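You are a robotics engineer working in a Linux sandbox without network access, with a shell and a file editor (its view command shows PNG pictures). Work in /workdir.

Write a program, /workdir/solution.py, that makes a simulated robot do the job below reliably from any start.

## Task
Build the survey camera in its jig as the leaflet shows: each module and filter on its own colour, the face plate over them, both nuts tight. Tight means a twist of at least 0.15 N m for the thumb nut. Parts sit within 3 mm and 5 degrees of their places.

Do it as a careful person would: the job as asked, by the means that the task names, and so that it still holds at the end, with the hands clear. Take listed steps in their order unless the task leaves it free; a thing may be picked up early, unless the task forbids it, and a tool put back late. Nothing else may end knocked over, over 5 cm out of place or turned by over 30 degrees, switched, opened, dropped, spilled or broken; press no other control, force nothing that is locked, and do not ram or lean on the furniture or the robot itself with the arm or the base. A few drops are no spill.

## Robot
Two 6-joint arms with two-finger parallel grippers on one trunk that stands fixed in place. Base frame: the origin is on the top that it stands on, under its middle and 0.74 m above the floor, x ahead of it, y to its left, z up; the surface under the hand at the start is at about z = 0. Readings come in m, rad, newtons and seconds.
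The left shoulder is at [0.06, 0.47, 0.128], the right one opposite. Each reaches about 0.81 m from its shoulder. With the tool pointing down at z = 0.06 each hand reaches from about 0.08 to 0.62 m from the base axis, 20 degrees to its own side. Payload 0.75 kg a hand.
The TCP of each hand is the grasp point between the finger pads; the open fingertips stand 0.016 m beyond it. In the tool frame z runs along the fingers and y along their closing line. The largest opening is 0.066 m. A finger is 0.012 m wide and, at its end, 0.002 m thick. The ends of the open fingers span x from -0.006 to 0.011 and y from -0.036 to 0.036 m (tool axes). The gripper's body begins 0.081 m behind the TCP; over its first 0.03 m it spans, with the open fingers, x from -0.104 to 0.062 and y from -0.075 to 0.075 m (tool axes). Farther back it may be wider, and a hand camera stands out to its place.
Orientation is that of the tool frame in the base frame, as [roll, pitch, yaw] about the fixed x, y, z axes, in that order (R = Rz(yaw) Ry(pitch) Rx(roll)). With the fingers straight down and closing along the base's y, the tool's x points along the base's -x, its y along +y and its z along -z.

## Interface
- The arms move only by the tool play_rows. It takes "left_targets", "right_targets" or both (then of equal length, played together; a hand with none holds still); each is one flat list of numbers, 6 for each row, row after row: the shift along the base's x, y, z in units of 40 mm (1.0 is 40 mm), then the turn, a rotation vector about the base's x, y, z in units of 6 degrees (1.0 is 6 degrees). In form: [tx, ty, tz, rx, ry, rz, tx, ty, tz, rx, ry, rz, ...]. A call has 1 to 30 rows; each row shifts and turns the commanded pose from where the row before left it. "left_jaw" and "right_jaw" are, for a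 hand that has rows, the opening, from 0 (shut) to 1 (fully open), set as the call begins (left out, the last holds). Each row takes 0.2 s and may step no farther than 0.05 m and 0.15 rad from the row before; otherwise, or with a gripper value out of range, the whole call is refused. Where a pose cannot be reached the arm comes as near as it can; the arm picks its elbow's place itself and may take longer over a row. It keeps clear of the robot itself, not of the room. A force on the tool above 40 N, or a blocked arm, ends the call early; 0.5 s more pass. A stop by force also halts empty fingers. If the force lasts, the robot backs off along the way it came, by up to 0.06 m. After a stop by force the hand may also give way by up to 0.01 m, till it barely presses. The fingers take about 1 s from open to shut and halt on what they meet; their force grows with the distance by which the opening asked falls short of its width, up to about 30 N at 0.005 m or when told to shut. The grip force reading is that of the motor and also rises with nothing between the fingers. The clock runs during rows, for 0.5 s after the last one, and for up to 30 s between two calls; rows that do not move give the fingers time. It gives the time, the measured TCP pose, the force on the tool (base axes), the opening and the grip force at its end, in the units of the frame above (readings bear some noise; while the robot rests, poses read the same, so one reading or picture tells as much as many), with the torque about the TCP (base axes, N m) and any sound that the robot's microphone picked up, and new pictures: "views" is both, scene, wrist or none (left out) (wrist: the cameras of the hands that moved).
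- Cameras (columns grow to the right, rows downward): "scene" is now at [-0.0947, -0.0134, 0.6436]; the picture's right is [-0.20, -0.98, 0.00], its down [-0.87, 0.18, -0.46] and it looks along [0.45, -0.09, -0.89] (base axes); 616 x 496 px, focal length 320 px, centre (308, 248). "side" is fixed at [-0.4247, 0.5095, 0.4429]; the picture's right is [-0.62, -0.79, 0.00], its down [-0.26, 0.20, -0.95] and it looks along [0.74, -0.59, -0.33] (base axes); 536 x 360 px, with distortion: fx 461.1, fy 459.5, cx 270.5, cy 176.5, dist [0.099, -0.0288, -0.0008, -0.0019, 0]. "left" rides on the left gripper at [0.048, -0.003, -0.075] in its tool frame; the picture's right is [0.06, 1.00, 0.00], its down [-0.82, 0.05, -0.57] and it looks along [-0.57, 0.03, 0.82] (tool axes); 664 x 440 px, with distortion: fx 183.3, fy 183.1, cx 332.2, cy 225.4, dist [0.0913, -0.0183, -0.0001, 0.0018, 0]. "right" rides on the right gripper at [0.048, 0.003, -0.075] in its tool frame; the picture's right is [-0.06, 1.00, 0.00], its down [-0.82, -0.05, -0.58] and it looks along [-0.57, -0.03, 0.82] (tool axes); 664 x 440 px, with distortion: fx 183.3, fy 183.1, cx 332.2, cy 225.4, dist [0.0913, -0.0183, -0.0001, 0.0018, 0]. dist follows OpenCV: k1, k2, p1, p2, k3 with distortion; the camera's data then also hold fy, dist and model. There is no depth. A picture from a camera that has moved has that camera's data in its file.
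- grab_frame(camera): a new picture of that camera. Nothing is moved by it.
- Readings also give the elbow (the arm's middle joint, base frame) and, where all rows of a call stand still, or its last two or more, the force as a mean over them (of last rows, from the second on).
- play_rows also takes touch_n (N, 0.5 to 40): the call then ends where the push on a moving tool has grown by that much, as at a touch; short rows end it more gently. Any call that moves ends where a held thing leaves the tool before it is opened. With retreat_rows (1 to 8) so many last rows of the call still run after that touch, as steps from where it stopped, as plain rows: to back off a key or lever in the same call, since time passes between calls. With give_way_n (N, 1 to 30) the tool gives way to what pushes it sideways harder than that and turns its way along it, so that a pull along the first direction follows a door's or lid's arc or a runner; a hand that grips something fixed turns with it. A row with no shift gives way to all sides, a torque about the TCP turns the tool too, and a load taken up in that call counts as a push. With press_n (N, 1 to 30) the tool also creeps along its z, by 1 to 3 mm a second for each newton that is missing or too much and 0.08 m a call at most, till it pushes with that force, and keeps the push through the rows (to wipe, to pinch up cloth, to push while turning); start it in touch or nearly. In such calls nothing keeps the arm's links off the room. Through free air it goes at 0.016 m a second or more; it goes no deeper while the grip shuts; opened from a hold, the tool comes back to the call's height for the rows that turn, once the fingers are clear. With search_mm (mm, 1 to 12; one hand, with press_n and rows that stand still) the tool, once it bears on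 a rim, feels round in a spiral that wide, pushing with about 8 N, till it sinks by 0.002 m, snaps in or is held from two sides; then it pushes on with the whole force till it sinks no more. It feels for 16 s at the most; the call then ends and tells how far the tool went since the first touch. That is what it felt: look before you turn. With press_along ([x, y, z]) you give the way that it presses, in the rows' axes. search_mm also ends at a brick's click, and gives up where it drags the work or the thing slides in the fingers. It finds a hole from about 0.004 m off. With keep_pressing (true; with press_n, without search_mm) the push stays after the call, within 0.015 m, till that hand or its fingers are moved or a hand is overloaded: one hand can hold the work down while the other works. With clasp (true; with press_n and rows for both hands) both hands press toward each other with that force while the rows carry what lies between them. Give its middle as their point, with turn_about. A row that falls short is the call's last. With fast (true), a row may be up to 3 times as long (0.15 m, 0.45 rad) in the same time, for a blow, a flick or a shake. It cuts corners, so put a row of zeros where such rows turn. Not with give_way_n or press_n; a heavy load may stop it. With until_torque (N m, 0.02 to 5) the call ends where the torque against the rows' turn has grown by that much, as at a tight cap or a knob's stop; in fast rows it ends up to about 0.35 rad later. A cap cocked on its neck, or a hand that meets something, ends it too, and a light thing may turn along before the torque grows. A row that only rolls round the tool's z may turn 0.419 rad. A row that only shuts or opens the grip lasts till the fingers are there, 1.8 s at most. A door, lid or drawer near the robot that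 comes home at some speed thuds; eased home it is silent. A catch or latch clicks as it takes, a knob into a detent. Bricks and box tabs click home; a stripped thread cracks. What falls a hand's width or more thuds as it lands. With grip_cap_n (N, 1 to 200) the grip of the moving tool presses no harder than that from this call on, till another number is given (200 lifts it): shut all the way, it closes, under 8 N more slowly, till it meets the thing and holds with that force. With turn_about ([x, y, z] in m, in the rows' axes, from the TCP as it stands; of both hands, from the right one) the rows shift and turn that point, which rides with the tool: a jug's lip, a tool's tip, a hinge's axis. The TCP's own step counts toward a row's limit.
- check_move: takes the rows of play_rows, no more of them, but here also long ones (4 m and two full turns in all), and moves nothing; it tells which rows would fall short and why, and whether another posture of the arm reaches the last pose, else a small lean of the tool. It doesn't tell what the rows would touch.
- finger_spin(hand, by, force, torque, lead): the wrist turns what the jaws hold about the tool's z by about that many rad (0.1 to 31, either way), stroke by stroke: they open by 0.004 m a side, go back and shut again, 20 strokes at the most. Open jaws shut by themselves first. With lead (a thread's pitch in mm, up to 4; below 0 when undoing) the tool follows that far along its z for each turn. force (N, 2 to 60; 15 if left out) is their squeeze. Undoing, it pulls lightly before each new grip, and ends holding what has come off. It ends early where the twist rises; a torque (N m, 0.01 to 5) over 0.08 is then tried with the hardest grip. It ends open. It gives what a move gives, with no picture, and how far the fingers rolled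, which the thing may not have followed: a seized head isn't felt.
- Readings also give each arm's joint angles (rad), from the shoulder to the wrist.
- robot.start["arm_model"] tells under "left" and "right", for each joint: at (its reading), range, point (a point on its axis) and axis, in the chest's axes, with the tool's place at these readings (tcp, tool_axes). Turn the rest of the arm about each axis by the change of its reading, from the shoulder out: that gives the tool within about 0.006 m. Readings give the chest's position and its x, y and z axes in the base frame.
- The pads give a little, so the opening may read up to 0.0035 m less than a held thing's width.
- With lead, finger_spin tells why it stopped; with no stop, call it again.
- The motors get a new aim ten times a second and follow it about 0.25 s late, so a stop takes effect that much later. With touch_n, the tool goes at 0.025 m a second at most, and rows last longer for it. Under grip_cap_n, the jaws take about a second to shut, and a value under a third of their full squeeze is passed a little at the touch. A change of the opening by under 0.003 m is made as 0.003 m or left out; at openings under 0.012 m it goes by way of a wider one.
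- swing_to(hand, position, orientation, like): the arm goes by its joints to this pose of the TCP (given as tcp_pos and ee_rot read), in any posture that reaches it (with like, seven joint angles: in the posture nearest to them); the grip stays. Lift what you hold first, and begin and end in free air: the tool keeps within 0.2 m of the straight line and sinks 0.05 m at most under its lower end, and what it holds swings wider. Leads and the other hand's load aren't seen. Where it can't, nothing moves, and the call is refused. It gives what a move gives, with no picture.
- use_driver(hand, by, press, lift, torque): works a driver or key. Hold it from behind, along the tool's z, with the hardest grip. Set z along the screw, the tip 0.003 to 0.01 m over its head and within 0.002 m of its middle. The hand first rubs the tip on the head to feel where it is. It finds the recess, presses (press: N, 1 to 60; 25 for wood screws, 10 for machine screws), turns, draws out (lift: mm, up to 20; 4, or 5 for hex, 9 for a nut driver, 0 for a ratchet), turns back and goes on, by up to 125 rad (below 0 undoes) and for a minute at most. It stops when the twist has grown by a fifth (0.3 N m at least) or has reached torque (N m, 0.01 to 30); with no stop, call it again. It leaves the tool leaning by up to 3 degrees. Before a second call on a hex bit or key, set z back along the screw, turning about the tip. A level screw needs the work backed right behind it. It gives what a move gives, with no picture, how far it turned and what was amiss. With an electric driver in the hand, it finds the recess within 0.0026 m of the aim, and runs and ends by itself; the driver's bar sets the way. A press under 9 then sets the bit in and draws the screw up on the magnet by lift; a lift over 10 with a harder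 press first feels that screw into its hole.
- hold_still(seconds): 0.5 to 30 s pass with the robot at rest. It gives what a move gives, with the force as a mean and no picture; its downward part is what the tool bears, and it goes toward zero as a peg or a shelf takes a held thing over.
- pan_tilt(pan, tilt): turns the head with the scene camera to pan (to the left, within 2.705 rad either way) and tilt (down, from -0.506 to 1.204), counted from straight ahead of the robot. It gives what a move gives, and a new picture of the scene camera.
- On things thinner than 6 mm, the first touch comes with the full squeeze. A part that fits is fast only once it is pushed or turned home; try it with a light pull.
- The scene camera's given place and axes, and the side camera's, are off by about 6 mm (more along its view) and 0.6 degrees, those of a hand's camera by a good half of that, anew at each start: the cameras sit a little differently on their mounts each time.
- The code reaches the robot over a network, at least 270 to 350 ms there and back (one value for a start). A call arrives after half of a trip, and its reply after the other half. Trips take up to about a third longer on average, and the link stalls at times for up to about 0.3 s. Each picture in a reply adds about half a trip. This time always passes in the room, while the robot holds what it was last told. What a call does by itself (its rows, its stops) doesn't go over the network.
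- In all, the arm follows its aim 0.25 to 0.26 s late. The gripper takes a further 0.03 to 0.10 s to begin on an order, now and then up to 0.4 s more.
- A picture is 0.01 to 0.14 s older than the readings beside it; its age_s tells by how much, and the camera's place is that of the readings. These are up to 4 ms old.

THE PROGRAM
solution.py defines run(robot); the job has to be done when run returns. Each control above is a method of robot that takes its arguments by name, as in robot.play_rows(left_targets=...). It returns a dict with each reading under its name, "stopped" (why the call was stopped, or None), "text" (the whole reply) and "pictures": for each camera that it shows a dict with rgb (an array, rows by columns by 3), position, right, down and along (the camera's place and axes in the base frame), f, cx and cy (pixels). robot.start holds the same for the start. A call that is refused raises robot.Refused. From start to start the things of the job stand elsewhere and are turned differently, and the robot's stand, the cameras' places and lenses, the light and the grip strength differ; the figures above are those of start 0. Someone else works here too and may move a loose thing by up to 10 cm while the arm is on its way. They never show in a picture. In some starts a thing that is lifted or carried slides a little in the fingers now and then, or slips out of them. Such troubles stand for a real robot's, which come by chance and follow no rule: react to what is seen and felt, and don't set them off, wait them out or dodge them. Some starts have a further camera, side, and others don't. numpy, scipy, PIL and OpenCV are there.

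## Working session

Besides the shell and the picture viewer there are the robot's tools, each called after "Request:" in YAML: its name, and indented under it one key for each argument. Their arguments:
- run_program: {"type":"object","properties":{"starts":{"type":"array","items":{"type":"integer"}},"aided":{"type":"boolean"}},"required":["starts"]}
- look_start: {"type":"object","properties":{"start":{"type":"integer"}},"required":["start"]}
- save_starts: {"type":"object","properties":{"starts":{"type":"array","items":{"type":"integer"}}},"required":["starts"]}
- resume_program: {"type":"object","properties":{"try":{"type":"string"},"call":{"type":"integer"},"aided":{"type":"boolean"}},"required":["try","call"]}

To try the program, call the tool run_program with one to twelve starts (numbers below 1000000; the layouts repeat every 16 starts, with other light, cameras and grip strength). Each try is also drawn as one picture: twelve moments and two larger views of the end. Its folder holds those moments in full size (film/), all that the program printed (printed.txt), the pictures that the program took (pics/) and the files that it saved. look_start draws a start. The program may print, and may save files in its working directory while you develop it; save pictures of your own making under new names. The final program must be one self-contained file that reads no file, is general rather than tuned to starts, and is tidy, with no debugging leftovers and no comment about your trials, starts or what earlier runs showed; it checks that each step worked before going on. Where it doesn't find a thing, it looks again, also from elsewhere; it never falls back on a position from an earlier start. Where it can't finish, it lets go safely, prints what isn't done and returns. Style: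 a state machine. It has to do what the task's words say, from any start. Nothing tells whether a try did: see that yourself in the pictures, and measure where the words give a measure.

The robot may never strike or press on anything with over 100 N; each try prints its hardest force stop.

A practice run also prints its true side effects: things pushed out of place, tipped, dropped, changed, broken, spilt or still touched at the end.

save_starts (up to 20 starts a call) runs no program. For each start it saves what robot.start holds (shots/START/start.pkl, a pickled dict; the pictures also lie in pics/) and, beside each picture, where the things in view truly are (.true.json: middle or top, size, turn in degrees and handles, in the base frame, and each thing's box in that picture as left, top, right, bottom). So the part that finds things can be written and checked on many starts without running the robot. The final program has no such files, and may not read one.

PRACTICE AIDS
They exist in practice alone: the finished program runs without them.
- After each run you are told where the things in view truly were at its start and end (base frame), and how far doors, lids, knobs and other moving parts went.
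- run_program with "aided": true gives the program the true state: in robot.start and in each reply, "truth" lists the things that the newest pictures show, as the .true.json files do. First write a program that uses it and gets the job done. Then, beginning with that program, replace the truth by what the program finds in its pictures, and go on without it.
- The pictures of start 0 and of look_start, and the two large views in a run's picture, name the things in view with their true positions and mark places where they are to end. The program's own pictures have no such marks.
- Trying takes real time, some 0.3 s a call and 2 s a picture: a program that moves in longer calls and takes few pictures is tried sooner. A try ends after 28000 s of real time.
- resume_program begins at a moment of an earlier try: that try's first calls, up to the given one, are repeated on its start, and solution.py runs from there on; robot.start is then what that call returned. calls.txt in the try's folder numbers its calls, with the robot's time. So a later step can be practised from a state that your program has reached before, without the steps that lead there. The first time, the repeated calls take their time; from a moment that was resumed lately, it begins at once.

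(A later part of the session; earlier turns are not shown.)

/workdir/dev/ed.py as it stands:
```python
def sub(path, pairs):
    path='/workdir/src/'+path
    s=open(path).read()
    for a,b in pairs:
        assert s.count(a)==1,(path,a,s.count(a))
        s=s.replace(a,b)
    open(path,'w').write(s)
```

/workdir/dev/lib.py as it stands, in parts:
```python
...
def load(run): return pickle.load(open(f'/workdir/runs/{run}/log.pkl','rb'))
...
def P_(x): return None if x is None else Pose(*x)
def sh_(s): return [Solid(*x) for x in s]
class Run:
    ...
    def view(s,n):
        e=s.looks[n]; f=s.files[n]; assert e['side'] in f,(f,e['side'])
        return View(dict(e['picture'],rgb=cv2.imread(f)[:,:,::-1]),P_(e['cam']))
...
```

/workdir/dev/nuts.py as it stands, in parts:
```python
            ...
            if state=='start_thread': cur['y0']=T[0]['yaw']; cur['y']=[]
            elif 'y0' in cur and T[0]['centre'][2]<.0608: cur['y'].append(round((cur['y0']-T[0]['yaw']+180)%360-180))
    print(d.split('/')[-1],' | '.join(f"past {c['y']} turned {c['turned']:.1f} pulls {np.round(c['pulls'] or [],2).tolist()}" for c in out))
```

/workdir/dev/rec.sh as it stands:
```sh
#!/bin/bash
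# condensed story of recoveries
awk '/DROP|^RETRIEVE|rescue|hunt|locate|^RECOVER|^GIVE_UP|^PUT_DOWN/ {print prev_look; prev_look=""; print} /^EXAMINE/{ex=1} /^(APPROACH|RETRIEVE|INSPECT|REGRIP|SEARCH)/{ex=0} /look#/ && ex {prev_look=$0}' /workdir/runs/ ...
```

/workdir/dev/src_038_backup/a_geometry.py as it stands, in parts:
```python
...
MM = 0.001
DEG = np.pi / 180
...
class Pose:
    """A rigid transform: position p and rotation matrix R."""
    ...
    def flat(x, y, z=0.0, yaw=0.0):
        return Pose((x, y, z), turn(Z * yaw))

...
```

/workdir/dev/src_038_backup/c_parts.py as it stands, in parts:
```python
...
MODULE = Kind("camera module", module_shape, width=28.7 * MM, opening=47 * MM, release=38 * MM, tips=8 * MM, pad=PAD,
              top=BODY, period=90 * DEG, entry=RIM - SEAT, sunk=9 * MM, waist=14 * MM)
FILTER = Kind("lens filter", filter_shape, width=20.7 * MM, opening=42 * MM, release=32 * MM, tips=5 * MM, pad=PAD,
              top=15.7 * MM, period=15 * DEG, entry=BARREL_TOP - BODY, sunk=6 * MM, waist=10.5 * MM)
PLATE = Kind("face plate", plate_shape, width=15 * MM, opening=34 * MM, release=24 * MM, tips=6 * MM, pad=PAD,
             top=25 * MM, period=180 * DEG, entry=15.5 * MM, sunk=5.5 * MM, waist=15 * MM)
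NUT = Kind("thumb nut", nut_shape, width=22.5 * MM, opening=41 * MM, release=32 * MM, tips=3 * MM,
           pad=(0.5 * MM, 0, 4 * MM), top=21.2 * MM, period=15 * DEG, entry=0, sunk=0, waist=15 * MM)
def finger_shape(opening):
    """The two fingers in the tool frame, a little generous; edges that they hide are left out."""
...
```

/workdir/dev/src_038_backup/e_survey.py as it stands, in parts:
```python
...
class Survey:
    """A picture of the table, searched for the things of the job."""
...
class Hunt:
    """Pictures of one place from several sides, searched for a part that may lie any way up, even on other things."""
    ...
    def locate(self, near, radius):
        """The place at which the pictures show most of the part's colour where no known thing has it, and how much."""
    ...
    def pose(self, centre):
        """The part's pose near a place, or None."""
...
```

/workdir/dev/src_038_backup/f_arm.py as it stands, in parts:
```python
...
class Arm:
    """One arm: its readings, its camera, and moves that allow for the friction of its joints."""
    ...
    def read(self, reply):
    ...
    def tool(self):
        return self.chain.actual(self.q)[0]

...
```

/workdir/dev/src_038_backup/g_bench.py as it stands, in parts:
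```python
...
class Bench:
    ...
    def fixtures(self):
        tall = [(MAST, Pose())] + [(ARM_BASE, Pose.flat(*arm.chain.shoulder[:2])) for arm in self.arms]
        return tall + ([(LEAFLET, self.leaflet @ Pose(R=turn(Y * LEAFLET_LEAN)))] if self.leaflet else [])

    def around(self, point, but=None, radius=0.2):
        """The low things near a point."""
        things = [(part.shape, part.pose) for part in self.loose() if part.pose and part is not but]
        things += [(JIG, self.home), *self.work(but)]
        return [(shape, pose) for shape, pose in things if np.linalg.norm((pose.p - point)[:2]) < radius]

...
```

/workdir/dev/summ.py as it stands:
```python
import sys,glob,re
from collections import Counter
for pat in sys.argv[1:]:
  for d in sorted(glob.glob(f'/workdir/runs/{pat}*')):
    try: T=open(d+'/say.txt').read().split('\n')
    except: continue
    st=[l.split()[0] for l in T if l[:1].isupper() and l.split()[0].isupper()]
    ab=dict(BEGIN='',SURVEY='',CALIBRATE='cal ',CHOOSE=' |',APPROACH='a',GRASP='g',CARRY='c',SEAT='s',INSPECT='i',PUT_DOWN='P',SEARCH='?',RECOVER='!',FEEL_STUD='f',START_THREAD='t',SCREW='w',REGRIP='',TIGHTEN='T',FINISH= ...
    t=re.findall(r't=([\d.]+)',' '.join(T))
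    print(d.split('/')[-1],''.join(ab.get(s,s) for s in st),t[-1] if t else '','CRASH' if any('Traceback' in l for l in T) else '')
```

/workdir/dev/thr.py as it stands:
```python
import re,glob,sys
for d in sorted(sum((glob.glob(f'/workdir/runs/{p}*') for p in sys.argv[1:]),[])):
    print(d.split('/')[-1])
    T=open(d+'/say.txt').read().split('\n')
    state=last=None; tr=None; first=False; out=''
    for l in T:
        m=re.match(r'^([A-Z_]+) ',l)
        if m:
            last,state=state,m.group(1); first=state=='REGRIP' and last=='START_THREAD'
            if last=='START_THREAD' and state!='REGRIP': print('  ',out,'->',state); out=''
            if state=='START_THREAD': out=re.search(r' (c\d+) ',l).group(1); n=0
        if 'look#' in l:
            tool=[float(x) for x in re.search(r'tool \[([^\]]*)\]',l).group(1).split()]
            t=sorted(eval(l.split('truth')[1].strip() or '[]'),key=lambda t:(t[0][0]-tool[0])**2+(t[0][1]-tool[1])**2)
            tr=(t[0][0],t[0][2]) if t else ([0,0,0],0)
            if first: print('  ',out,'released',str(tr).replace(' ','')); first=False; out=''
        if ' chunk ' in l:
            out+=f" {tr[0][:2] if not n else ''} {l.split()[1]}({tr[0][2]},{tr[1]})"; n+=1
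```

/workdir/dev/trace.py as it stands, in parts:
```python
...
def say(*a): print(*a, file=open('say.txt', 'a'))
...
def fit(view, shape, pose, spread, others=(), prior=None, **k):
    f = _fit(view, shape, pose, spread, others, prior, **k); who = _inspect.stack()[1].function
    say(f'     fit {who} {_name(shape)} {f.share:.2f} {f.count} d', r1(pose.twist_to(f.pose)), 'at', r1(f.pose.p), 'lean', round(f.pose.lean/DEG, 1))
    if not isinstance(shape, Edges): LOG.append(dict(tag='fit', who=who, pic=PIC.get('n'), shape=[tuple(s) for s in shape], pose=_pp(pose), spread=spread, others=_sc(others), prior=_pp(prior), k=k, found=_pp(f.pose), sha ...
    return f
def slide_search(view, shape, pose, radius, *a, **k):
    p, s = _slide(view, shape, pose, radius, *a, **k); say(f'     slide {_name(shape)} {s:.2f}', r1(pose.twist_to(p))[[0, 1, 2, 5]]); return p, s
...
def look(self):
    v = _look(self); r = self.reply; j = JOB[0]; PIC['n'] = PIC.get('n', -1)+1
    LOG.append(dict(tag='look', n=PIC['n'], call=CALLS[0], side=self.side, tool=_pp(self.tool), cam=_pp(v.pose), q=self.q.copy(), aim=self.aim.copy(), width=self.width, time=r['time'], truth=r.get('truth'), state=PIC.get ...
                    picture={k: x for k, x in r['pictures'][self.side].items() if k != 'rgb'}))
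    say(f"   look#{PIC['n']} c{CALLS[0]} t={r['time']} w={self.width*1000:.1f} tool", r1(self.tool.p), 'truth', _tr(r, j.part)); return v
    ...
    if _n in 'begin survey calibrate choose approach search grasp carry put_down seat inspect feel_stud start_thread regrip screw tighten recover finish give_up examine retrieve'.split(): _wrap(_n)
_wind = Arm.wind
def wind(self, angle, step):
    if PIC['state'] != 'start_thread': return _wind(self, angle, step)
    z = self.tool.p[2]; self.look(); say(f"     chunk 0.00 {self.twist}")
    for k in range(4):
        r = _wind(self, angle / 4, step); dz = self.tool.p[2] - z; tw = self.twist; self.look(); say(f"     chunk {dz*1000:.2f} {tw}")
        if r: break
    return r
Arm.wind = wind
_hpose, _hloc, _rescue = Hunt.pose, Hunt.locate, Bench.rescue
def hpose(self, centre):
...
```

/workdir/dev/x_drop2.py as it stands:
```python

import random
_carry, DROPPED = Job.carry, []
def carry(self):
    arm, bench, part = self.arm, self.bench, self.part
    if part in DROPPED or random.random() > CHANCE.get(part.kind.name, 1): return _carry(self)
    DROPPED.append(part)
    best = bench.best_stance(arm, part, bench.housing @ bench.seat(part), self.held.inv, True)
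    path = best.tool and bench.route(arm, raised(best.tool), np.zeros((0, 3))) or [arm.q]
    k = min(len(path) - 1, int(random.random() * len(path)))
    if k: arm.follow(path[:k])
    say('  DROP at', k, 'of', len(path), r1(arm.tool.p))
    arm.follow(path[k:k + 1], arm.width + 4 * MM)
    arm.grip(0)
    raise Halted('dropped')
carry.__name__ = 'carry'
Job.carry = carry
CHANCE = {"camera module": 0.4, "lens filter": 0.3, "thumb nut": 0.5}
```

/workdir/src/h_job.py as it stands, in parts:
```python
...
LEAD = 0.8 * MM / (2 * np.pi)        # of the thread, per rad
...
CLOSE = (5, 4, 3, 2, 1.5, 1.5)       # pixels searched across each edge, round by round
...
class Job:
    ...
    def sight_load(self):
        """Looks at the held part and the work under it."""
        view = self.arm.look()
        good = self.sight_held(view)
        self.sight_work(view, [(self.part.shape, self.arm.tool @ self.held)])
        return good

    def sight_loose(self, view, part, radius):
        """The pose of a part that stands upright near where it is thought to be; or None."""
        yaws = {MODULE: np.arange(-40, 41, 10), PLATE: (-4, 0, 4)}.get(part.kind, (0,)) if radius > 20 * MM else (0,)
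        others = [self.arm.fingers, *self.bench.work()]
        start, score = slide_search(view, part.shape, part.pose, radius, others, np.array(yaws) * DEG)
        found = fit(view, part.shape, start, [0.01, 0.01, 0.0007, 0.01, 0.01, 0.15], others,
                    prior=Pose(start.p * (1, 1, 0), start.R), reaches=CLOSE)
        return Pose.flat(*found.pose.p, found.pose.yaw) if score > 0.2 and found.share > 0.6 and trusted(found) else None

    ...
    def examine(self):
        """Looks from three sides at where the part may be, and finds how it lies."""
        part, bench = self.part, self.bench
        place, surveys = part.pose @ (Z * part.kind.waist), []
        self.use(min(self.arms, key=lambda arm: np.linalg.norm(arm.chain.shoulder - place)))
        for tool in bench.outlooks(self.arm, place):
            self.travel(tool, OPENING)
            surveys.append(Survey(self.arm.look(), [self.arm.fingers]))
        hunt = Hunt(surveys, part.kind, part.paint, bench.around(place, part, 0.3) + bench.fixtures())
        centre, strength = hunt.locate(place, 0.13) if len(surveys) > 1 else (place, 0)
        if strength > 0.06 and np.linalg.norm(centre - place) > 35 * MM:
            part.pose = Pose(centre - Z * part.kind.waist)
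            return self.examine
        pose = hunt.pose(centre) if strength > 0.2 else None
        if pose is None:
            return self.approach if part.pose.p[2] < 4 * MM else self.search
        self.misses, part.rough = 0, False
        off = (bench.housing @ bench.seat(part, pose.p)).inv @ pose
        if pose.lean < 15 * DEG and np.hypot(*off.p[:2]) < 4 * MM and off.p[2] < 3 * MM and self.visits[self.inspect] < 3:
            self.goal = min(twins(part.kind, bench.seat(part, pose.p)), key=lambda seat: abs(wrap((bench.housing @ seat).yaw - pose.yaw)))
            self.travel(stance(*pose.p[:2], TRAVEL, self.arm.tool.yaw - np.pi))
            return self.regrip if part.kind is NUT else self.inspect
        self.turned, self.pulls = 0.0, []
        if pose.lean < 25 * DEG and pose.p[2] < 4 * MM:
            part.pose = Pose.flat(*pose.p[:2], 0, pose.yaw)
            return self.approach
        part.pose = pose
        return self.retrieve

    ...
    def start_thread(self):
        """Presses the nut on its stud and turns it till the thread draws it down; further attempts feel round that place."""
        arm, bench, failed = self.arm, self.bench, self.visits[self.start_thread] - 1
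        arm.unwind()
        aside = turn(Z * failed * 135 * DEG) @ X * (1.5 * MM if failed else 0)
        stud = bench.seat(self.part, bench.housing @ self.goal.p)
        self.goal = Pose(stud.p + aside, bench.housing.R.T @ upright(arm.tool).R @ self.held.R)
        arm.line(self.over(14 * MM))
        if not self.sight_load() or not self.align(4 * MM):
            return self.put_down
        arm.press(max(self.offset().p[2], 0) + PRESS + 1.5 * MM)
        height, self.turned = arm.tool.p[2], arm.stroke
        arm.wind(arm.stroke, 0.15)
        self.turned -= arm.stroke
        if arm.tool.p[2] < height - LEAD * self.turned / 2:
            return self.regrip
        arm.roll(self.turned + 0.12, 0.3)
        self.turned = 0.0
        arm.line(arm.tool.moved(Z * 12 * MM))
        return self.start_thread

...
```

```bash
cd /workdir/dev && cat > up1.py <<'EOF'
from lib import *
import sys
rows=[]
for d in sorted(sum((glob.glob(f'/workdir/runs/{p}*') for p in sys.argv[1:]),[])):
    try: R=Run(os.path.basename(d))
    except Exception: continue
    for e in R.L:
        if e['tag']!='hunt': continue
        kind=next(k for k in (MODULE,FILTER,PLATE,NUT) if k.name in e['part']); paint=e['part'].split()[0]
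        name=kind.name if kind in (PLATE,NUT) else e['part']
        T=[t for n in e['pics'] for t in (R.looks[n]['truth'] or []) if t['name']==name and np.linalg.norm(np.array(t['centre'][:2])-e['centre'][:2])<.05]
        if not T: continue
        t=T[-1]; found=P_(e['found']); shape=kind.shape(paint); known=[(sh_(a),P_(b)) for a,b in e['known']]
        res=[]
        for n in e['pics']:
            try: view=R.view(n)
            except AssertionError: break
            others=[(finger_shape(R.looks[n]['width']),P_(R.looks[n]['tool']))]+[k for k in known if len(k[0])==15 or len(k[0])==13]
            yaws={MODULE: np.arange(-40, 41, 10), PLATE: (-4, 0, 4)}.get(kind,(0,))
            start,score=slide_search(view,shape,Pose(e['centre']*(1,1,0)),21*MM,others,np.array(yaws)*DEG)
            f=fit(view,shape,start,[0.01,0.01,0.0007,0.01,0.01,0.15],others,prior=Pose(start.p*(1,1,0),start.R),reaches=CLOSE)
            res.append((score,f.share,f.count,f.pose.p.copy(),f.pose.yaw))
        rows.append(dict(run=d.split('/')[-1],kind=kind.name,truth=t,found=None if found is None else (found.lean/DEG,found.p[2]),res=res,centre=e['centre']))
pickle.dump(rows,open(f'up1_{sys.argv[1]}.pkl','wb'))
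EOF
(python up1.py 035 036 038 040 > /tmp/a.txt 2>&1 &  python up1.py 037 041 042 043 >/tmp/b.txt 2>&1; wait); cat /tmp/a.txt /tmp/b.txt; cat > up2.py <<'EOF'
import pickle,numpy as np,glob
rows=sum((pickle.load(open(f,'rb')) for f in glob.glob('up1_*.pkl')),[])
H={'camera module':.02,'lens filter':.009,'thumb nut':.011,'face plate':.013}
for r in sorted(rows,key=lambda r:(r['kind'],not(r['truth'].get('tilt',0)<5 and r['truth']['centre'][2]<H[r['kind']]+.002))):
    up=r['truth'].get('tilt',0)<5 and r['truth']['centre'][2]<H[r['kind']]+.002
    ok=[x for x in r['res'] if x[0]>.2 and x[1]>.6 and x[2]>=15]
    sp=max([np.linalg.norm(a[3]-b[3]) for a in ok for b in ok],default=0)*1000
    if up or len(ok)>=2: print(r['run'],r['kind'][:6],'UP ' if up else 'odd',r['truth'].get('tilt'),r['truth']['centre'][2],'hunt',r['found'] and (round(r['found'][0]),round(r['found'][1]*1000)),f'{len(ok)}/{len(r["res"])} spread {sp:.1f}',[(round(x[1],2),x[2]) for x in r['res']]) 
print(len(rows))
EOF
python up2.py | sed 's/np.float64//g; s/np.int64//g'
```

```text
037_start95 camera UP  0 0.02 hunt (2, 2) 3/3 spread 1.1 [(0.91, 134), (0.89, 131), (0.88, 133)]
037_start95 camera UP  0 0.02 hunt (8, 2) 2/2 spread 1.4 [(0.81, 113), (0.85, 120)]
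037_start95 camera UP  0 0.02 hunt (2, 2) 3/3 spread 0.5 [(0.76, 103), (0.82, 113), (0.81, 106)]
037_start96 camera UP  0 0.02 hunt (2, 1) 3/3 spread 0.9 [(0.94, 117), (0.89, 136), (0.95, 143)]
037_start96 camera UP  0 0.02 hunt (2, 2) 3/3 spread 2.0 [(0.91, 136), (0.91, 130), (0.87, 129)]
037_start97 camera UP  0 0.02 hunt (5, 2) 3/3 spread 1.0 [(0.91, 110), (0.91, 135), (0.91, 135)]
037_start97 camera UP  0 0.02 hunt (3, 1) 3/3 spread 0.8 [(0.91, 135), (0.91, 137), (0.91, 134)]
037_start98 camera UP  0 0.02 hunt (4, 2) 3/3 spread 1.0 [(0.86, 127), (0.82, 122), (0.86, 126)]
037_start98 camera UP  0 0.02 hunt (0, 1) 3/3 spread 1.3 [(0.92, 136), (0.93, 137), (0.95, 112)]
035_start87 camera UP  0 0.02 hunt (0, 0) 3/3 spread 1.2 [(0.79, 118), (0.89, 135), (0.85, 128)]
035_start87 camera UP  0 0.02 hunt (5, 2) 3/3 spread 0.7 [(0.9, 135), (0.82, 122), (0.85, 126)]
035_start87 camera UP  0 0.02 hunt (2, 0) 3/3 spread 0.8 [(0.86, 103), (0.76, 87), (0.77, 112)]
035_start87 camera UP  0 0.02 hunt (0, 1) 3/3 spread 1.0 [(0.86, 123), (0.84, 112), (0.83, 126)]
035_start88 camera UP  0 0.02 hunt (2, 2) 3/3 spread 1.5 [(0.68, 78), (0.74, 84), (0.7, 99)]
035_start88 camera UP  0 0.02 hunt (0, 1) 3/3 spread 1.1 [(0.87, 132), (0.89, 131), (0.79, 119)]
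035_start88 camera UP  0 0.02 hunt (0, 1) 3/3 spread 1.0 [(0.87, 130), (0.84, 124), (0.91, 134)]
035_start88 camera UP  0 0.02 hunt (0, 0) 3/3 spread 1.0 [(0.88, 132), (0.8, 120), (0.86, 127)]
035_start88 camera UP  0 0.02 hunt (5, 2) 3/3 spread 0.8 [(0.93, 113), (0.89, 103), (0.85, 121)]
035_start89 camera UP  0 0.02 hunt (7, 3) 3/3 spread 1.2 [(0.93, 140), (0.81, 121), (0.78, 115)]
035_start89 camera UP  0 0.02 hunt (5, 3) 3/3 spread 1.3 [(0.87, 131), (0.84, 125), (0.74, 93)]
035_start89 camera UP  0 0.02 hunt (8, 2) 3/3 spread 1.1 [(0.89, 132), (0.87, 129), (0.77, 116)]
035_start89 camera UP  0 0.02 hunt (4, 2) 3/3 spread 1.4 [(0.9, 133), (0.82, 121), (0.74, 111)]
035_start89 camera UP  0 0.02 hunt (7, 4) 3/3 spread 2.1 [(0.91, 106), (0.68, 100), (0.73, 110)]
035_start89 camera UP  0 0.02 hunt (0, 0) 3/3 spread 0.9 [(0.94, 138), (0.91, 108), (0.89, 101)]
035_start90 camera UP  0 0.02 hunt (7, 4) 3/3 spread 2.5 [(0.89, 136), (0.96, 141), (0.87, 127)]
035_start90 camera UP  0 0.02 hunt (5, 2) 3/3 spread 1.2 [(0.86, 101), (0.84, 125), (0.87, 129)]
035_start90 camera UP  0 0.02 hunt (1, 2) 3/3 spread 1.2 [(0.96, 144), (0.94, 133), (0.95, 141)]
035_start90 camera UP  0 0.02 hunt (3, 1) 3/3 spread 0.3 [(0.92, 132), (0.91, 131), (0.81, 117)]
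035_start90 camera UP  0 0.02 hunt (3, 2) 3/3 spread 0.6 [(0.85, 121), (0.9, 132), (0.9, 103)]
036_start91 camera UP  0 0.02 hunt (0, 1) 3/3 spread 1.2 [(0.92, 136), (0.88, 129), (0.89, 136)]
038_start100 camera UP  0 0.02 hunt (0, 0) 3/3 spread 1.2 [(0.93, 137), (0.93, 141), (0.86, 129)]
038_start101 camera UP  0 0.02 hunt (2, 2) 3/3 spread 2.3 [(0.87, 130), (0.91, 106), (0.97, 143)]
038_start104 camera UP  0 0.02 hunt (3, 2) 3/3 spread 0.8 [(0.92, 109), (0.91, 136), (0.91, 135)]
040_start105 camera UP  0 0.02 hunt (0, 1) 3/3 spread 1.0 [(0.92, 124), (0.93, 129), (0.93, 137)]
040_start112 camera UP  0 0.02 hunt (3, 2) 3/3 spread 1.1 [(0.9, 132), (0.85, 126), (0.83, 120)]
035_start87 camera odd 0 0.028 hunt (4, 9) 3/3 spread 8.0 [(0.81, 122), (0.8, 114), (0.78, 100)]
037_start95 face p UP  0 0.013 hunt (0, -1) 3/3 spread 1.0 [(0.95, 483), (0.95, 523), (0.93, 423)]
037_start96 face p UP  0 0.013 hunt (0, -1) 0/3 spread 0.0 [(0.46, 207), (0.48, 207), (0.4, 190)]
037_start97 face p UP  0 0.013 hunt (0, -1) 3/3 spread 0.7 [(0.96, 478), (0.97, 456), (0.96, 528)]
037_start98 face p UP  0 0.013 hunt (0, -1) 3/3 spread 0.7 [(0.94, 479), (0.97, 524), (0.97, 441)]
041_start114 face p UP  0 0.013 hunt (0, -1) 3/3 spread 0.7 [(0.98, 466), (0.97, 540), (0.94, 431)]
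037_start95 lens f UP  0 0.009 hunt (3, -1) 3/3 spread 0.6 [(0.82, 73), (0.7, 62), (0.97, 86)]
037_start96 lens f UP  0 0.009 hunt (3, -1) 2/2 spread 0.6 [(0.71, 64), (0.97, 85)]
037_start98 lens f UP  0 0.009 hunt (2, 0) 3/3 spread 0.8 [(0.96, 85), (0.97, 84), (0.93, 82)]
035_start87 lens f UP  0 0.009 hunt (3, 0) 3/3 spread 1.2 [(0.62, 55), (1.0, 88), (0.98, 86)]
035_start87 lens f UP  0 0.009 hunt (3, 0) 3/3 spread 0.8 [(0.69, 60), (0.97, 84), (1.0, 88)]
035_start87 lens f UP  0 0.009 hunt (0, -1) 3/3 spread 1.0 [(0.86, 76), (0.99, 88), (0.98, 87)]
035_start87 lens f UP  0 0.009 hunt (1, -1) 3/3 spread 1.3 [(0.9, 79), (0.9, 79), (0.72, 63)]
035_start88 lens f UP  0 0.009 hunt (0, 0) 3/3 spread 0.6 [(0.92, 81), (1.0, 88), (0.95, 83)]
035_start89 lens f UP  0 0.009 hunt (4, -1) 2/3 spread 1.0 [(0.95, 84), (0.75, 67), (0.57, 51)]
035_start90 lens f UP  0 0.009 hunt None 3/3 spread 0.9 [(1.0, 87), (0.74, 64), (0.65, 57)]
035_start90 lens f UP  0 0.009 hunt None 2/3 spread 1.4 [(1.0, 87), (0.76, 68), (0.52, 46)]
035_start90 lens f UP  0 0.009 hunt None 2/3 spread 0.7 [(0.98, 86), (0.65, 57), (0.49, 43)]
035_start90 lens f UP  0 0.009 hunt None 2/3 spread 1.4 [(0.93, 83), (0.72, 63), (0.52, 45)]
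036_start91 lens f UP  0 0.009 hunt (2, -1) 3/3 spread 0.9 [(0.72, 64), (1.0, 88), (0.98, 86)]
036_start93 lens f UP  0 0.009 hunt (6, 1) 3/3 spread 0.6 [(0.85, 76), (0.94, 84), (0.86, 75)]
036_start93 lens f UP  0 0.009 hunt (2, 1) 3/3 spread 0.9 [(0.69, 63), (0.98, 87), (0.89, 76)]
038_start105 lens f UP  0 0.009 hunt (1, 0) 3/3 spread 0.4 [(0.9, 80), (0.95, 83), (0.87, 79)]
035_start88 lens f odd 7 0.011 hunt (4, 1) 3/3 spread 1.9 [(0.83, 72), (0.75, 66), (0.89, 78)]
037_start96 thumb  UP  0 0.011 hunt (3, 1) 3/3 spread 1.0 [(1.0, 39), (1.0, 38), (1.0, 38)]
037_start98 thumb  UP  0 0.011 hunt (6, 2) 3/3 spread 0.4 [(0.87, 33), (0.87, 33), (0.87, 33)]
037_start98 thumb  UP  0 0.011 hunt (6, 2) 3/3 spread 0.7 [(0.85, 33), (0.84, 32), (0.79, 30)]
041_start113 thumb  UP  0 0.011 hunt (27, 5) 3/3 spread 0.7 [(0.74, 28), (0.74, 28), (0.74, 28)]
041_start113 thumb  UP  0 0.011 hunt (129, 24) 3/3 spread 0.7 [(0.74, 28), (0.74, 29), (0.76, 29)]
041_start113 thumb  UP  0 0.011 hunt (6, 2) 3/3 spread 0.7 [(0.84, 32), (0.84, 32), (0.74, 28)]
041_start113 thumb  UP  0 0.011 hunt (8, 2) 3/3 spread 0.9 [(0.85, 33), (0.87, 33), (0.74, 28)]
041_start114 thumb  UP  0 0.011 hunt (25, 4) 3/3 spread 1.1 [(0.74, 28), (0.87, 34), (0.76, 29)]
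041_start114 thumb  UP  0 0.011 hunt (25, 4) 3/3 spread 0.6 [(0.74, 28), (0.85, 33), (0.84, 32)]
041_start114 thumb  UP  0 0.011 hunt (20, 4) 3/3 spread 0.9 [(0.74, 28), (0.85, 33), (0.82, 31)]
041_start114 thumb  UP  0 0.011 hunt (6, 1) 3/3 spread 0.3 [(0.89, 34), (0.9, 35), (0.76, 29)]
041_start114 thumb  UP  0 0.011 hunt (7, 2) 3/3 spread 0.6 [(0.84, 32), (0.85, 33), (0.76, 29)]
041_start115 thumb  UP  0 0.011 hunt (20, 3) 3/3 spread 1.4 [(0.74, 28), (0.87, 33), (0.84, 32)]
041_start115 thumb  UP  0 0.011 hunt (25, 4) 3/3 spread 1.0 [(0.74, 29), (0.87, 34), (0.84, 32)]
041_start115 thumb  UP  0 0.011 hunt (21, 3) 3/3 spread 1.6 [(0.74, 29), (0.87, 33), (0.82, 32)]
041_start115 thumb  UP  0 0.011 hunt (20, 3) 3/3 spread 1.2 [(0.74, 28), (0.9, 35), (0.84, 32)]
041_start116 thumb  UP  0 0.011 hunt (8, 2) 3/3 spread 0.9 [(0.84, 32), (0.84, 32), (0.84, 32)]
041_start116 thumb  UP  0 0.011 hunt (9, 1) 3/3 spread 0.7 [(0.84, 32), (0.87, 33), (0.84, 32)]
041_start116 thumb  UP  0 0.011 hunt (6, 1) 3/3 spread 1.1 [(0.85, 33), (0.85, 33), (0.84, 32)]
041_start116 thumb  UP  0 0.011 hunt (8, 2) 3/3 spread 1.2 [(0.79, 31), (0.87, 33), (0.84, 32)]
041_start117 thumb  UP  0 0.011 hunt (8, 2) 3/3 spread 0.4 [(0.89, 34), (0.87, 34), (0.76, 29)]
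041_start117 thumb  UP  0 0.011 hunt (6, 2) 3/3 spread 1.4 [(0.89, 34), (0.87, 33), (0.85, 33)]
041_start117 thumb  UP  0 0.011 hunt (6, 2) 3/3 spread 1.1 [(0.87, 33), (0.92, 35), (0.87, 33)]
041_start118 thumb  UP  0 0.011 hunt (123, 23) 2/2 spread 1.2 [(0.89, 34), (0.79, 30)]
041_start118 thumb  UP  0 0.011 hunt (128, 24) 2/2 spread 0.7 [(0.87, 33), (0.8, 32)]
041_start118 thumb  UP  0 0.011 hunt (20, 4) 2/2 spread 0.4 [(0.92, 35), (0.87, 33)]
042_start116 thumb  UP  0 0.011 hunt (132, 24) 3/3 spread 1.5 [(0.74, 29), (0.74, 28), (0.87, 33)]
042_start116 thumb  UP  0 0.011 hunt (7, 2) 3/3 spread 1.7 [(0.84, 32), (0.87, 34), (0.84, 32)]
042_start116 thumb  UP  0 0.011 hunt (7, 2) 3/3 spread 1.4 [(0.84, 32), (0.84, 32), (0.87, 33)]
042_start117 thumb  UP  0 0.011 hunt (6, 2) 3/3 spread 1.3 [(0.97, 37), (0.87, 33), (0.87, 33)]
043_start114 thumb  UP  0 0.011 hunt (31, 5) 3/3 spread 0.9 [(0.73, 27), (0.79, 30), (0.92, 36)]
043_start114 thumb  UP  0 0.011 hunt (13, 2) 3/3 spread 0.6 [(0.84, 32), (0.84, 32), (0.87, 33)]
036_start92 thumb  UP  0 0.011 hunt (15, 3) 3/3 spread 1.2 [(0.97, 37), (1.0, 38), (0.9, 35)]
036_start92 thumb  UP  0 0.011 hunt (14, 3) 3/3 spread 0.9 [(0.97, 37), (0.92, 35), (0.85, 33)]
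036_start92 thumb  UP  0 0.011 hunt (3, 2) 3/3 spread 1.3 [(1.0, 38), (1.0, 38), (0.97, 37)]
036_start92 thumb  UP  0 0.011 hunt (6, 2) 3/3 spread 1.4 [(1.0, 38), (1.0, 38), (1.0, 38)]
037_start98 thumb  odd 180 0.011 hunt (178, 23) 3/3 spread 10.0 [(0.64, 25), (0.67, 26), (0.63, 24)]
036_start92 thumb  odd 180 0.011 hunt (176, 23) 2/3 spread 4.9 [(0.64, 25), (0.5, 19), (0.66, 25)]
157
```

```bash
cd /workdir && python - <<'EOF'
import sys; sys.path.insert(0,'dev')
from ed import sub
sub('h_job.py',[
('''    def sight_loose(self, view, part, radius):
        """The pose of a part that stands upright near where it is thought to be; or None."""
''','''    def sight_loose(self, view, part, radius):
        """The pose of a part that stands upright on the table near where it is thought to be; or None."""
'''),
("""        start, score = slide_search(view, part.shape, part.pose, radius, others, np.array(yaws) * DEG)
""","""        guess = Pose.flat(*part.pose.p[:2], 0, part.pose.yaw)
        start, score = slide_search(view, part.shape, guess, radius, others, np.array(yaws) * DEG)
"""),
("""        found = fit(view, part.shape, start, [0.01, 0.01, 0.0007, 0.01, 0.01, 0.15], others,
                    prior=Pose(start.p * (1, 1, 0), start.R), reaches=CLOSE)
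""","""        found = fit(view, part.shape, start, [0.01, 0.01, 0.0007, 0.01, 0.01, 0.15], others, prior=start, reaches=CLOSE)
"""),
("""        place, surveys = part.pose @ (Z * part.kind.waist), []
""","""        place, surveys, standing = part.pose @ (Z * part.kind.waist), [], []
"""),
("""            surveys.append(Survey(self.arm.look(), [self.arm.fingers]))
        hunt = Hunt(surveys, part.kind, part.paint, bench.around(place, part, 0.3) + bench.fixtures())
        centre, strength = hunt.locate(place, 0.13) if len(surveys) > 1 else (place, 0)
        if strength > 0.06 and np.linalg.norm(centre - place) > 35 * MM:
            part.pose = Pose(centre - Z * part.kind.waist)
            return self.examine
        pose = hunt.pose(centre) if strength > 0.2 else None
""","""            view = self.arm.look()
            surveys.append(Survey(view, [self.arm.fingers]))
            standing += filter(None, [self.sight_loose(view, part, 27 * MM)])
        if len(standing) > 1 and np.ptp([pose.p for pose in standing], 0).max() < 3 * MM:
            pose = standing[0]
        else:
            hunt = Hunt(surveys, part.kind, part.paint, bench.around(place, part, 0.3) + bench.fixtures())
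            centre, strength = hunt.locate(place, 0.13) if len(surveys) > 1 else (place, 0)
            if strength > 0.06 and np.linalg.norm(centre - place) > 35 * MM:
                part.pose = Pose(centre - Z * part.kind.waist)
                return self.examine
            pose = hunt.pose(centre) if strength > 0.2 else None
"""),
("if arm.tool.p[2] < height - LEAD * self.turned / 2:","if height - arm.tool.p[2] > 0.4 * LEAD * self.turned:"),
])
EOF
cat src/d_vision.py | sed -n '/^def slide_search/,/^def /p'; cat src/a_geometry.py | sed -n 1,90p
```

```text
def slide_search(view, shape, pose, radius, others=(), yaws=(0.0,), stride=2 * MM, axes=(X, Y)):
    """The shift along two axes, and the turn about the upright, that best lay a shape on the picture."""
    grid = np.arange(-radius, radius + 1e-9, stride)
    shifts = grid[:, None, None] * axes[0] + grid[None, :, None] * axes[1]
    shifts = shifts[np.linalg.norm(shifts, axis=2) <= radius + 1e-9]
    soft = cv2.GaussianBlur(view.rgb, (0, 0), 1.0)
    shade = log_colour(soft.max(-1))
    maps, best = {}, (-np.inf, pose)
    for yaw in yaws:
        turned = Pose(pose.p, turn(Z * yaw) @ pose.R)
        edges = shape if isinstance(shape, Edges) else visible_edges(view, shape, turned, others, 2 * MM)
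        if len(edges.points) < 6:
            continue
        edges = Edges(*(field[::max(1, len(edges.points) // 90)] for field in edges))
        thin = edges.behind == "line"
        pixels = view.pixel((turned @ edges.points)[:, None] + shifts)
        drop = np.zeros(pixels.shape[:2])
        for paint in (set(edges.behind) | set(edges.ahead)) - {"line"}:
            if paint not in maps:
                maps[paint] = likeness(soft, paint)
            for side, sign in ((edges.behind, 1), (edges.ahead, -1)):
                rows = side == paint
                across = 2.0 * edges.normals[rows, None]
                drop[rows] += sign * (sample(maps[paint], pixels[rows] - across) - sample(maps[paint], pixels[rows] + across))
        if thin.any():
            across = 2.0 * edges.normals[thin, None]
            left, middle, right = (sample(shade, pixels[thin] + k * across) for k in (-1, 0, 1))
            drop[thin] = 2 * (np.minimum(left, right) - middle)
        score = np.tanh(drop / 0.3).mean(0)
        if score.max() > best[0]:
            best = (score.max(), turned.moved(shifts[score.argmax()]))
    return best[1], best[0]


def fit(view, shape, pose, spread, others=(), prior=None, reaches=(4, 2.5, 1.5, 1.5), step=1.5 * MM):
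"""Builds the survey camera in its jig: four modules, four filters, the face plate, two thumb nuts.

The head camera finds the things roughly. Each arm then measures its own errors against the housing,
and from there on all poses come from fitting the edges of simple shapes to the hand cameras' pictures.
The class Job at the end is the state machine:

    begin -> survey -> calibrate -> choose -> approach -> grasp -> carry -> ... -> choose -> finish
    module, filter, plate:  carry -> seat -> inspect
    nut:                    carry -> start_thread -> regrip <-> screw, tighten
    on trouble:             put_down, search -> examine -> retrieve, recover, give_up
"""
import itertools
from collections import Counter, namedtuple

import cv2
import numpy as np
from scipy import ndimage
from scipy.spatial.transform import Rotation

# ----------------------------------------------------------------------------- geometry

MM = 0.001
DEG = np.pi / 180
X, Y, Z = np.eye(3)


def turn(vector):
    """Rotation matrix of a rotation vector."""
    return cv2.Rodrigues(np.asarray(vector, float))[0]


def turn_of(matrix):
    """Rotation vector of a rotation matrix."""
    return Rotation.from_matrix(matrix).as_rotvec()


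def unit(vector):
    vector = np.asarray(vector, float)
    return vector / np.maximum(np.linalg.norm(vector, axis=-1, keepdims=True), 1e-12)


def square_up(matrix):
    u, _, vt = np.linalg.svd(np.asarray(matrix, float))
    return u @ vt


def wrap(angle, period=2 * np.pi):
    return (angle + period / 2) % period - period / 2


class Pose:
    """A rigid transform: position p and rotation matrix R."""

    def __init__(self, p=(0, 0, 0), R=np.eye(3)):
        self.p, self.R = np.array(p, float), np.array(R, float)

    @staticmethod
    def flat(x, y, z=0.0, yaw=0.0):
        return Pose((x, y, z), turn(Z * yaw))

    def __matmul__(self, other):
        if isinstance(other, Pose):
            return Pose(self.p + self.R @ other.p, self.R @ other.R)
        return np.asarray(other, float) @ self.R.T + self.p

    @property
    def inv(self):
        return Pose(-self.R.T @ self.p, self.R.T)

    @property
    def yaw(self):
        return np.arctan2(self.R[1, 0], self.R[0, 0])

    @property
    def lean(self):
        return np.arccos(np.clip(self.R[2, 2], -1, 1))

    def moved(self, shift):
        return Pose(self.p + shift, self.R)

    def nudged(self, twist):
        """Shifted and turned about its own origin, by a twist in the outer axes."""
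        return Pose(self.p + twist[:3], turn(twist[3:]) @ self.R)

    def twist_to(self, other):
        return np.r_[other.p - self.p, turn_of(other.R @ self.R.T)]
```

```bash
cd /workdir && sed -i 's/self.sight_loose(view, part, 27 \* MM)/self.sight_loose(view, part, 36 * MM)/' src/h_job.py && python - <<'EOF'
T=open('/workdir/dev/trace.py').read()
a=T.index('_wind = Arm.wind'); b=T.index('_hpose, _hloc, _rescue =')
T=T[:a]+'''_wind = Arm.wind
def wind(self, angle, step):
    z = self.tool.p[2]; r = _wind(self, angle, step)
    if PIC['state'] == 'start_thread': say(f"     chunk {(self.tool.p[2] - z)*1000:.2f} {self.twist}")
    return r
Arm.wind = wind
'''+T[b:]
open('/workdir/dev/trace.py','w').write(T)
EOF
sed -i 's/(c\[.y0.\]-T\[0\]\[.yaw.\]+180)/(XX)/' dev/nuts.py; ./build.sh dev/x_drop2.py
```

```text
2030 solution.py
```

Request:
run_program:
  starts: [119,120,121,122]
  aided: true

```text
start 119: the program ran to its end; ended at 1362 s after 547 calls; force stops 0; side effects: none; picture: runs/044_start119/film.png
truly, at the start (base frame, m): blue camera module middle [0.382, 0.364, 0.02], turned 126.0 degrees; blue lens filter middle [0.286, -0.304, 0.009], turned 17.0 degrees; green camera module middle [0.38, 0.058, 0.02], turned 2.0 degrees; green lens filter middle [0.263, -0.102, 0.009], turned 28.0 degrees; red camera module middle [0.418, 0.199, 0.02], turned -20.0 degrees; red lens filter middle [0.352, 0.16, 0.009], turned 158.0 degrees; purple camera module middle [0.276, 0.168, 0.02], turned -119.0 degrees; purple lens filter middle [0.322, -0.204, 0.009], turned 146.0 degrees; face plate middle [0.045, -0.153, 0.013], turned -152.0 degrees; thumb nut middle [0.196, 0.296, 0.011], turned 160.0 degrees; thumb nut middle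 [0.095, 0.248, 0.011], turned -97.0 degrees; camera housing middle [0.238, 0.02, 0.032], turned -90.0 degrees; leaflet middle [0.573, -0.04, 0.133], turned -84.0 degrees; torch middle [0.613, 0.54, 0.022], turned -94.0 degrees
truly, at the end (base frame, m): blue camera module middle [0.263, 0.044, 0.036], turned 0.0 degrees; blue lens filter middle [0.263, 0.044, 0.052], turned 56.0 degrees; green camera module middle [0.263, -0.005, 0.036], turned 91.0 degrees; green lens filter middle [0.264, -0.005, 0.052], turned -92.0 degrees; red camera module middle [0.213, 0.044, 0.036], turned 0.0 degrees; red lens filter middle [0.214, 0.044, 0.052], turned 8.0 degrees; purple camera module middle [0.214, -0.006, 0.036], turned 180.0 degrees; purple lens filter middle [0.214, -0.005, 0.052], turned 146.0 degrees; face plate middle [0.239, 0.019, 0.058], turned -90.0 degrees; thumb nut middle [0.239, 0.088, 0.06], turned -63.0 degrees; thumb nut middle [0.238, -0.048, 0.06], turned -153.0 degrees; torch middle [0.613, 0.54, 0.022], turned -94.0 degrees; tablet computer middle [0.613, -0.5, 0.004], turned -86.0 degrees
The survey camera is built and both nuts are tight.
visits to trouble states: {'recover': 3, 'search': 3, 'retrieve': 4, 'put_down': 3}

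start 120: the program ran to its end; ended at 1287 s after 538 calls; force stops 0; side effects: none; picture: runs/044_start120/film.png
truly, at the start (base frame, m): blue camera module middle [0.296, 0.213, 0.02], turned -125.0 degrees; blue lens filter middle [0.357, -0.131, 0.009], turned 92.0 degrees; green camera module middle [0.309, 0.298, 0.02], turned -106.0 degrees; green lens filter middle [0.397, 0.025, 0.009], turned 44.0 degrees; red camera module middle [0.185, 0.047, 0.02], turned 90.0 degrees; red lens filter middle [0.47, -0.024, 0.009], turned 0.0 degrees; purple camera module middle [0.083, 0.255, 0.02], turned 140.0 degrees; purple lens filter middle [0.149, -0.222, 0.009], turned 126.0 degrees; face plate middle [0.346, -0.387, 0.013], turned -24.0 degrees; thumb nut middle [0.285, 0.142, 0.011], turned -81.0 degrees; thumb nut middle [0.208, 0.226, 0.011], turned -16.0 degrees; tablet computer middle [0.663, -0.5, 0.004], turned -86.0 degrees; torch middle [0.663, 0.54, 0.022], turned -94.0 degrees
truly, at the end (base frame, m): blue camera module middle [0.313, 0.045, 0.036], turned -90.0 degrees; blue lens filter middle [0.313, 0.046, 0.052], turned -149.0 degrees; green camera module middle [0.313, -0.005, 0.036], turned 179.0 degrees; green lens filter middle [0.313, -0.004, 0.052], turned 138.0 degrees; red camera module middle [0.263, 0.046, 0.036], turned -90.0 degrees; red lens filter middle [0.262, 0.047, 0.052], turned 120.0 degrees; purple camera module middle [0.263, -0.004, 0.036], turned 90.0 degrees; purple lens filter middle [0.262, -0.004, 0.052], turned 121.0 degrees; face plate middle [0.288, 0.021, 0.058], turned -91.0 degrees; thumb nut middle [0.287, -0.048, 0.06], turned 114.0 degrees; thumb nut middle [0.288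, 0.088, 0.06], turned 123.0 degrees; torch middle [0.663, 0.54, 0.022], turned -94.0 degrees; tablet computer middle [0.663, -0.5, 0.004], turned -86.0 degrees
The survey camera is built and both nuts are tight.
visits to trouble states: {'recover': 3, 'search': 5, 'retrieve': 2, 'put_down': 3}

start 121: the program ran to its end; ended at 1911 s after 787 calls; force stops 0; side effects: none; picture: runs/044_start121/film.png
truly, at the start (base frame, m): blue camera module middle [0.4, 0.108, 0.02], turned 99.0 degrees; blue lens filter middle [0.164, 0.084, 0.009], turned 86.0 degrees; green camera module middle [0.334, 0.272, 0.02], turned -77.0 degrees; green lens filter middle [0.264, -0.184, 0.009], turned 44.0 degrees; red camera module middle [0.319, 0.181, 0.02], turned -162.0 degrees; red lens filter middle [0.213, -0.101, 0.009], turned -151.0 degrees; purple camera module middle [0.415, 0.302, 0.02], turned 29.0 degrees; purple lens filter middle [0.273, -0.106, 0.009], turned 5.0 degrees; face plate middle [0.276, -0.393, 0.013], turned 170.0 degrees; thumb nut middle [0.196, 0.167, 0.011], turned -120.0 degrees; thumb nut middle [0.396, 0.179, 0.011], turned 171.0 degrees; camera housing middle [0.288, 0.02, 0.032], turned -90.0 degrees; leaflet middle [0.635, -0.096, 0.133], turned -103.0 degrees
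truly, at the end (base frame, m): blue camera module middle [0.313, 0.045, 0.036], turned 90.0 degrees; blue lens filter middle [0.313, 0.045, 0.052], turned 143.0 degrees; green camera module middle [0.313, -0.005, 0.036], turned -90.0 degrees; green lens filter middle [0.313, -0.004, 0.052], turned 44.0 degrees; red camera module middle [0.263, 0.046, 0.036], turned 89.0 degrees; red lens filter middle [0.263, 0.046, 0.052], turned -100.0 degrees; purple camera module middle [0.262, -0.004, 0.036], turned -91.0 degrees; purple lens filter middle [0.262, -0.004, 0.052], turned 3.0 degrees; face plate middle [0.288, 0.02, 0.058], turned 89.0 degrees; thumb nut middle [0.287, -0.048, 0.06], turned -47.0 degrees; thumb nut middle [0.289, 0.088, 0.06], turned -85.0 degrees; tablet computer middle [0.663, -0.5, 0.004], turned -86.0 degrees; torch middle [0.663, 0.54, 0.022], turned -94.0 degrees
The survey camera is built and both nuts are tight.
visits to trouble states: {'recover': 6, 'search': 6, 'retrieve': 8, 'put_down': 9}

start 122: the program ran to its end; ended at 1780 s after 697 calls; force stops 0; side effects: none; picture: runs/044_start122/film.png
truly, at the start (base frame, m): blue camera module middle [0.3, 0.259, 0.02], turned -95.0 degrees; blue lens filter middle [0.186, 0.109, 0.009], turned -63.0 degrees; green camera module middle [0.45, 0.226, 0.02], turned -87.0 degrees; green lens filter middle [0.321, -0.047, 0.009], turned -144.0 degrees; red camera module middle [0.435, 0.123, 0.02], turned -3.0 degrees; red lens filter middle [0.1, -0.052, 0.009], turned 82.0 degrees; purple camera module middle [0.424, 0.454, 0.02], turned -165.0 degrees; purple lens filter middle [0.074, -0.182, 0.009], turned -10.0 degrees; face plate middle [0.392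, -0.271, 0.013], turned -116.0 degrees; thumb nut middle [0.026, 0.314, 0.011], turned 121.0 degrees; thumb nut middle [0.236, 0.265, 0.011], turned -95.0 degrees; camera housing middle [0.288, 0.07, 0.032], turned -90.0 degrees; leaflet middle [0.613, -0.037, 0.133], turned -97.0 degrees
truly, at the end (base frame, m): blue camera module middle [0.314, 0.095, 0.036], turned 89.0 degrees; blue lens filter middle [0.314, 0.094, 0.052], turned -33.0 degrees; green camera module middle [0.313, 0.045, 0.036], turned -91.0 degrees; green lens filter middle [0.313, 0.046, 0.052], turned -113.0 degrees; red camera module middle [0.263, 0.095, 0.036], turned 179.0 degrees; red lens filter middle [0.263, 0.095, 0.052], turned 1.0 degrees; purple camera module middle [0.262, 0.046, 0.036], turned 90.0 degrees; purple lens filter middle [0.263, 0.046, 0.052], turned 108.0 degrees; face plate middle [0.288, 0.07, 0.058], turned 89.0 degrees; thumb nut middle [0.289, 0.138, 0.06], turned 51.0 degrees; thumb nut middle [0.287, 0.002, 0.06], turned 60.0 degrees; tablet computer middle [0.663, -0.45, 0.004], turned -86.0 degrees; torch middle [0.663, 0.59, 0.022], turned -94.0 degrees
The survey camera is built and both nuts are tight.
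visits to trouble states: {'recover': 4, 'search': 10, 'retrieve': 5, 'put_down': 5}
```

```bash
cd /workdir && sed -i "s/round((cur\['y0'\]-T\[0\]\['yaw'\]+180)%360-180)/round((cur['y0']-T[0]['yaw']+180)%360-180)/" dev/nuts.py; python dev/summ.py 044; python dev/thr.py 044; python dev/nuts.py 044; dev/rec.sh 044_start122 | head -80
```

```text
044_start119 cal  |agcsi |agcsi |agcsi |agcsi |agcsi |agcsi |ag!?eUPeagcsi |agcsi |ag!?eUPeagcsi |ag!?eUeeUPeagctwwwwwwT |agctwwwwwwT | DONE 1356.6 
044_start120 cal  |agcsi |agcsi |agcsi |agcsi |agcsi |agcsi |ag!??eeUPeagcsi |agcsi |ag!??eeUPeagcsi |agcPag!?eagctwwwwwTwT |agctwwwwwwT | DONE 1281.3 
044_start121 cal  |ag!?eagcsi |agcsi |ag!?eUPeagcsi |ag!?eUPeagcPeagcsi |agcsi |ag!?eUPeUPeUPeUPeagcsi |agcsi |agcsi |ag!?eeU!?eeUPeagcsi |agcPagagctwwwwwwT |agctwTwwwwwTTT | DONE 1906.3 
044_start122 cal  |ag!?eagcsi |agcsi |agcsi |agcsi |a?eagcsi |agcsi |ag!?eagcsi |agcsi |ag!??eeeUPeagcsi |agctwwwwwwT |agagagaga?ea?ea?ea?eag!?eUPeUPeUPeUPeagctwwwwwwTT | DONE 1774.4 
044_start119
   c407 [239, -48] -0.41(70,0) released ([238,-49,64],0)
   c486 [239, 87] -1.13(69,0) released ([239,88,64],0)
044_start120
   c396 [289, -47] -0.63(69,1) released ([288,-48,64],0)
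   c471 [289, 88] -0.67(71,1) released ([289,89,64],0)
044_start121
   c602 [288, -48] -0.84(68,0) released ([287,-48,64],0)
   c683 [288, 88] -0.65(69,1) released ([288,88,64],0)
044_start122
   c367 [288, 1] -0.80(69,1) released ([288,2,64],0)
   c608 [289, 138] -0.92(69,0) released ([289,139,64],0)
044_start119 past [146, 25] turned 38.6 pulls [0.28] | past [154, 25] turned 38.5 pulls [0.33]
044_start120 past [150, 23] turned 38.5 pulls [0.29] | past [158, 26] turned 38.4 pulls [0.29]
044_start121 past [153, 28] turned 38.7 pulls [0.29] | past [158, 17, 20, 25] turned 38.7 pulls [0.19, 0.19, 0.28]
044_start122 past [155, 31] turned 38.4 pulls [0.3] | past [157, 22, 30] turned 38.5 pulls [0.21, 0.29]
 DROP at 11 of 30 [361. 303.6 107. ]
 look#46 c150 t=351.0 truth [([186, 109, 9], -63.0, 0)]
 DROP at 3 of 10 [148.9 -7.9 107.2]
 look#66 c222 t=512.9 truth [([147, -9, 9], 92.0, 0)]
 DROP at 10 of 12 [302.7 13.3 107. ]
 look#86 c300 t=700.5 truth [([313, 6, 56], -110.0, 36)]
 locate [284.8 69.2 64.9] [333.7 0.9 13.5] 0.11
 look#89 c307 t=727.5 truth [([313, 5, 56], -111.0, 35)]
 locate [333.7 0.9 13.5] [307.2 -1.6 66. ] 0.22
 look#92 c316 t=759.9 truth [([313, 7, 56], -107.0, 36)]
 locate [307.2 -1.6 66. ] [307.9 -0. 64.3] 0.35
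 hunt (([308.1, 7.2, 58. ]), 'lean', 34, 'clear', np.float64(0.1), ([800., 913.]))
RETRIEVE black face plate right c316 t=759.9 
 rescue 3.4 ('left', ([305.5, 3.2, 71. ]), 'tilt', 5, 'to axis', 34)
PUT_DOWN black face plate left c322 t=783.0 
 look#135 c494 t=1263.8 truth [([26, 314, 11], 121.0, 0), ([287, 2, 60], 60.0, 0)]
 DROP at 15 of 28 [164. 223.5 109.6]
 look#140 c517 t=1326.0 truth [([197, 274, 11], 80.0, 180), ([287, 2, 60], 60.0, 0)]
 locate [193.8 274.1 15. ] [195.2 273.6 10.9] 0.95
 hunt (([195. , 273.6, 12.2]), 'lean', 174, 'clear', np.float64(0.4), ([757., 916.]))
RETRIEVE gold thumb nut left c517 t=1326.0 
 rescue 20.8 ('left', ([201.4, 274. , 20.6]), 'tilt', 48, 'to axis', 126)
PUT_DOWN gold thumb nut left c522 t=1342.0 
 look#144 c536 t=1388.3 truth [([185, 282, 12], 169.0, 90), ([287, 2, 60], 60.0, 0)]
 locate [183. 284.7 11.6] [183.6 283.7 12.8] 0.93
 hunt (([183.2, 281.4, 12.1]), 'lean', 97, 'clear', np.float64(-0.6), ([757., 908.]))
RETRIEVE gold thumb nut left c536 t=1388.3 
 rescue 10.3 ('left', ([183.7, 284. , 22.9]), 'tilt', 8, 'to axis', 89)
PUT_DOWN gold thumb nut left c541 t=1405.1 
 look#148 c557 t=1455.1 truth [([183, 302, 12], 175.0, 90), ([287, 2, 60], 60.0, 0)]
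 locate [180.7 295.8 15.4] [181.2 303.5 13. ] 0.92
 hunt (([181. , 301.2, 12.1]), 'lean', 93, 'clear', np.float64(0.0), ([692., 819.]))
RETRIEVE gold thumb nut left c557 t=1455.1 
 rescue 10.1 ('left', ([181.1, 302.3, 22.9]), 'tilt', 0, 'to axis', 93)
PUT_DOWN gold thumb nut left c563 t=1475.5 
 look#152 c579 t=1523.7 truth [([181, 312, 11], -163.0, 64), ([287, 2, 60], 60.0, 0)]
 locate [178.6 311.3 15.1] [179.2 313.7 12.8] 0.93
 hunt (([179.6, 312.1, 11. ]), 'lean', 70, 'clear', np.float64(-0.1), ([795., 880.]))
RETRIEVE gold thumb nut left c579 t=1523.7 
 rescue 6.2 ('left', ([179.5, 313. , 23.5]), 'tilt', 0, 'to axis', 70)
PUT_DOWN gold thumb nut left c584 t=1540.1 
```

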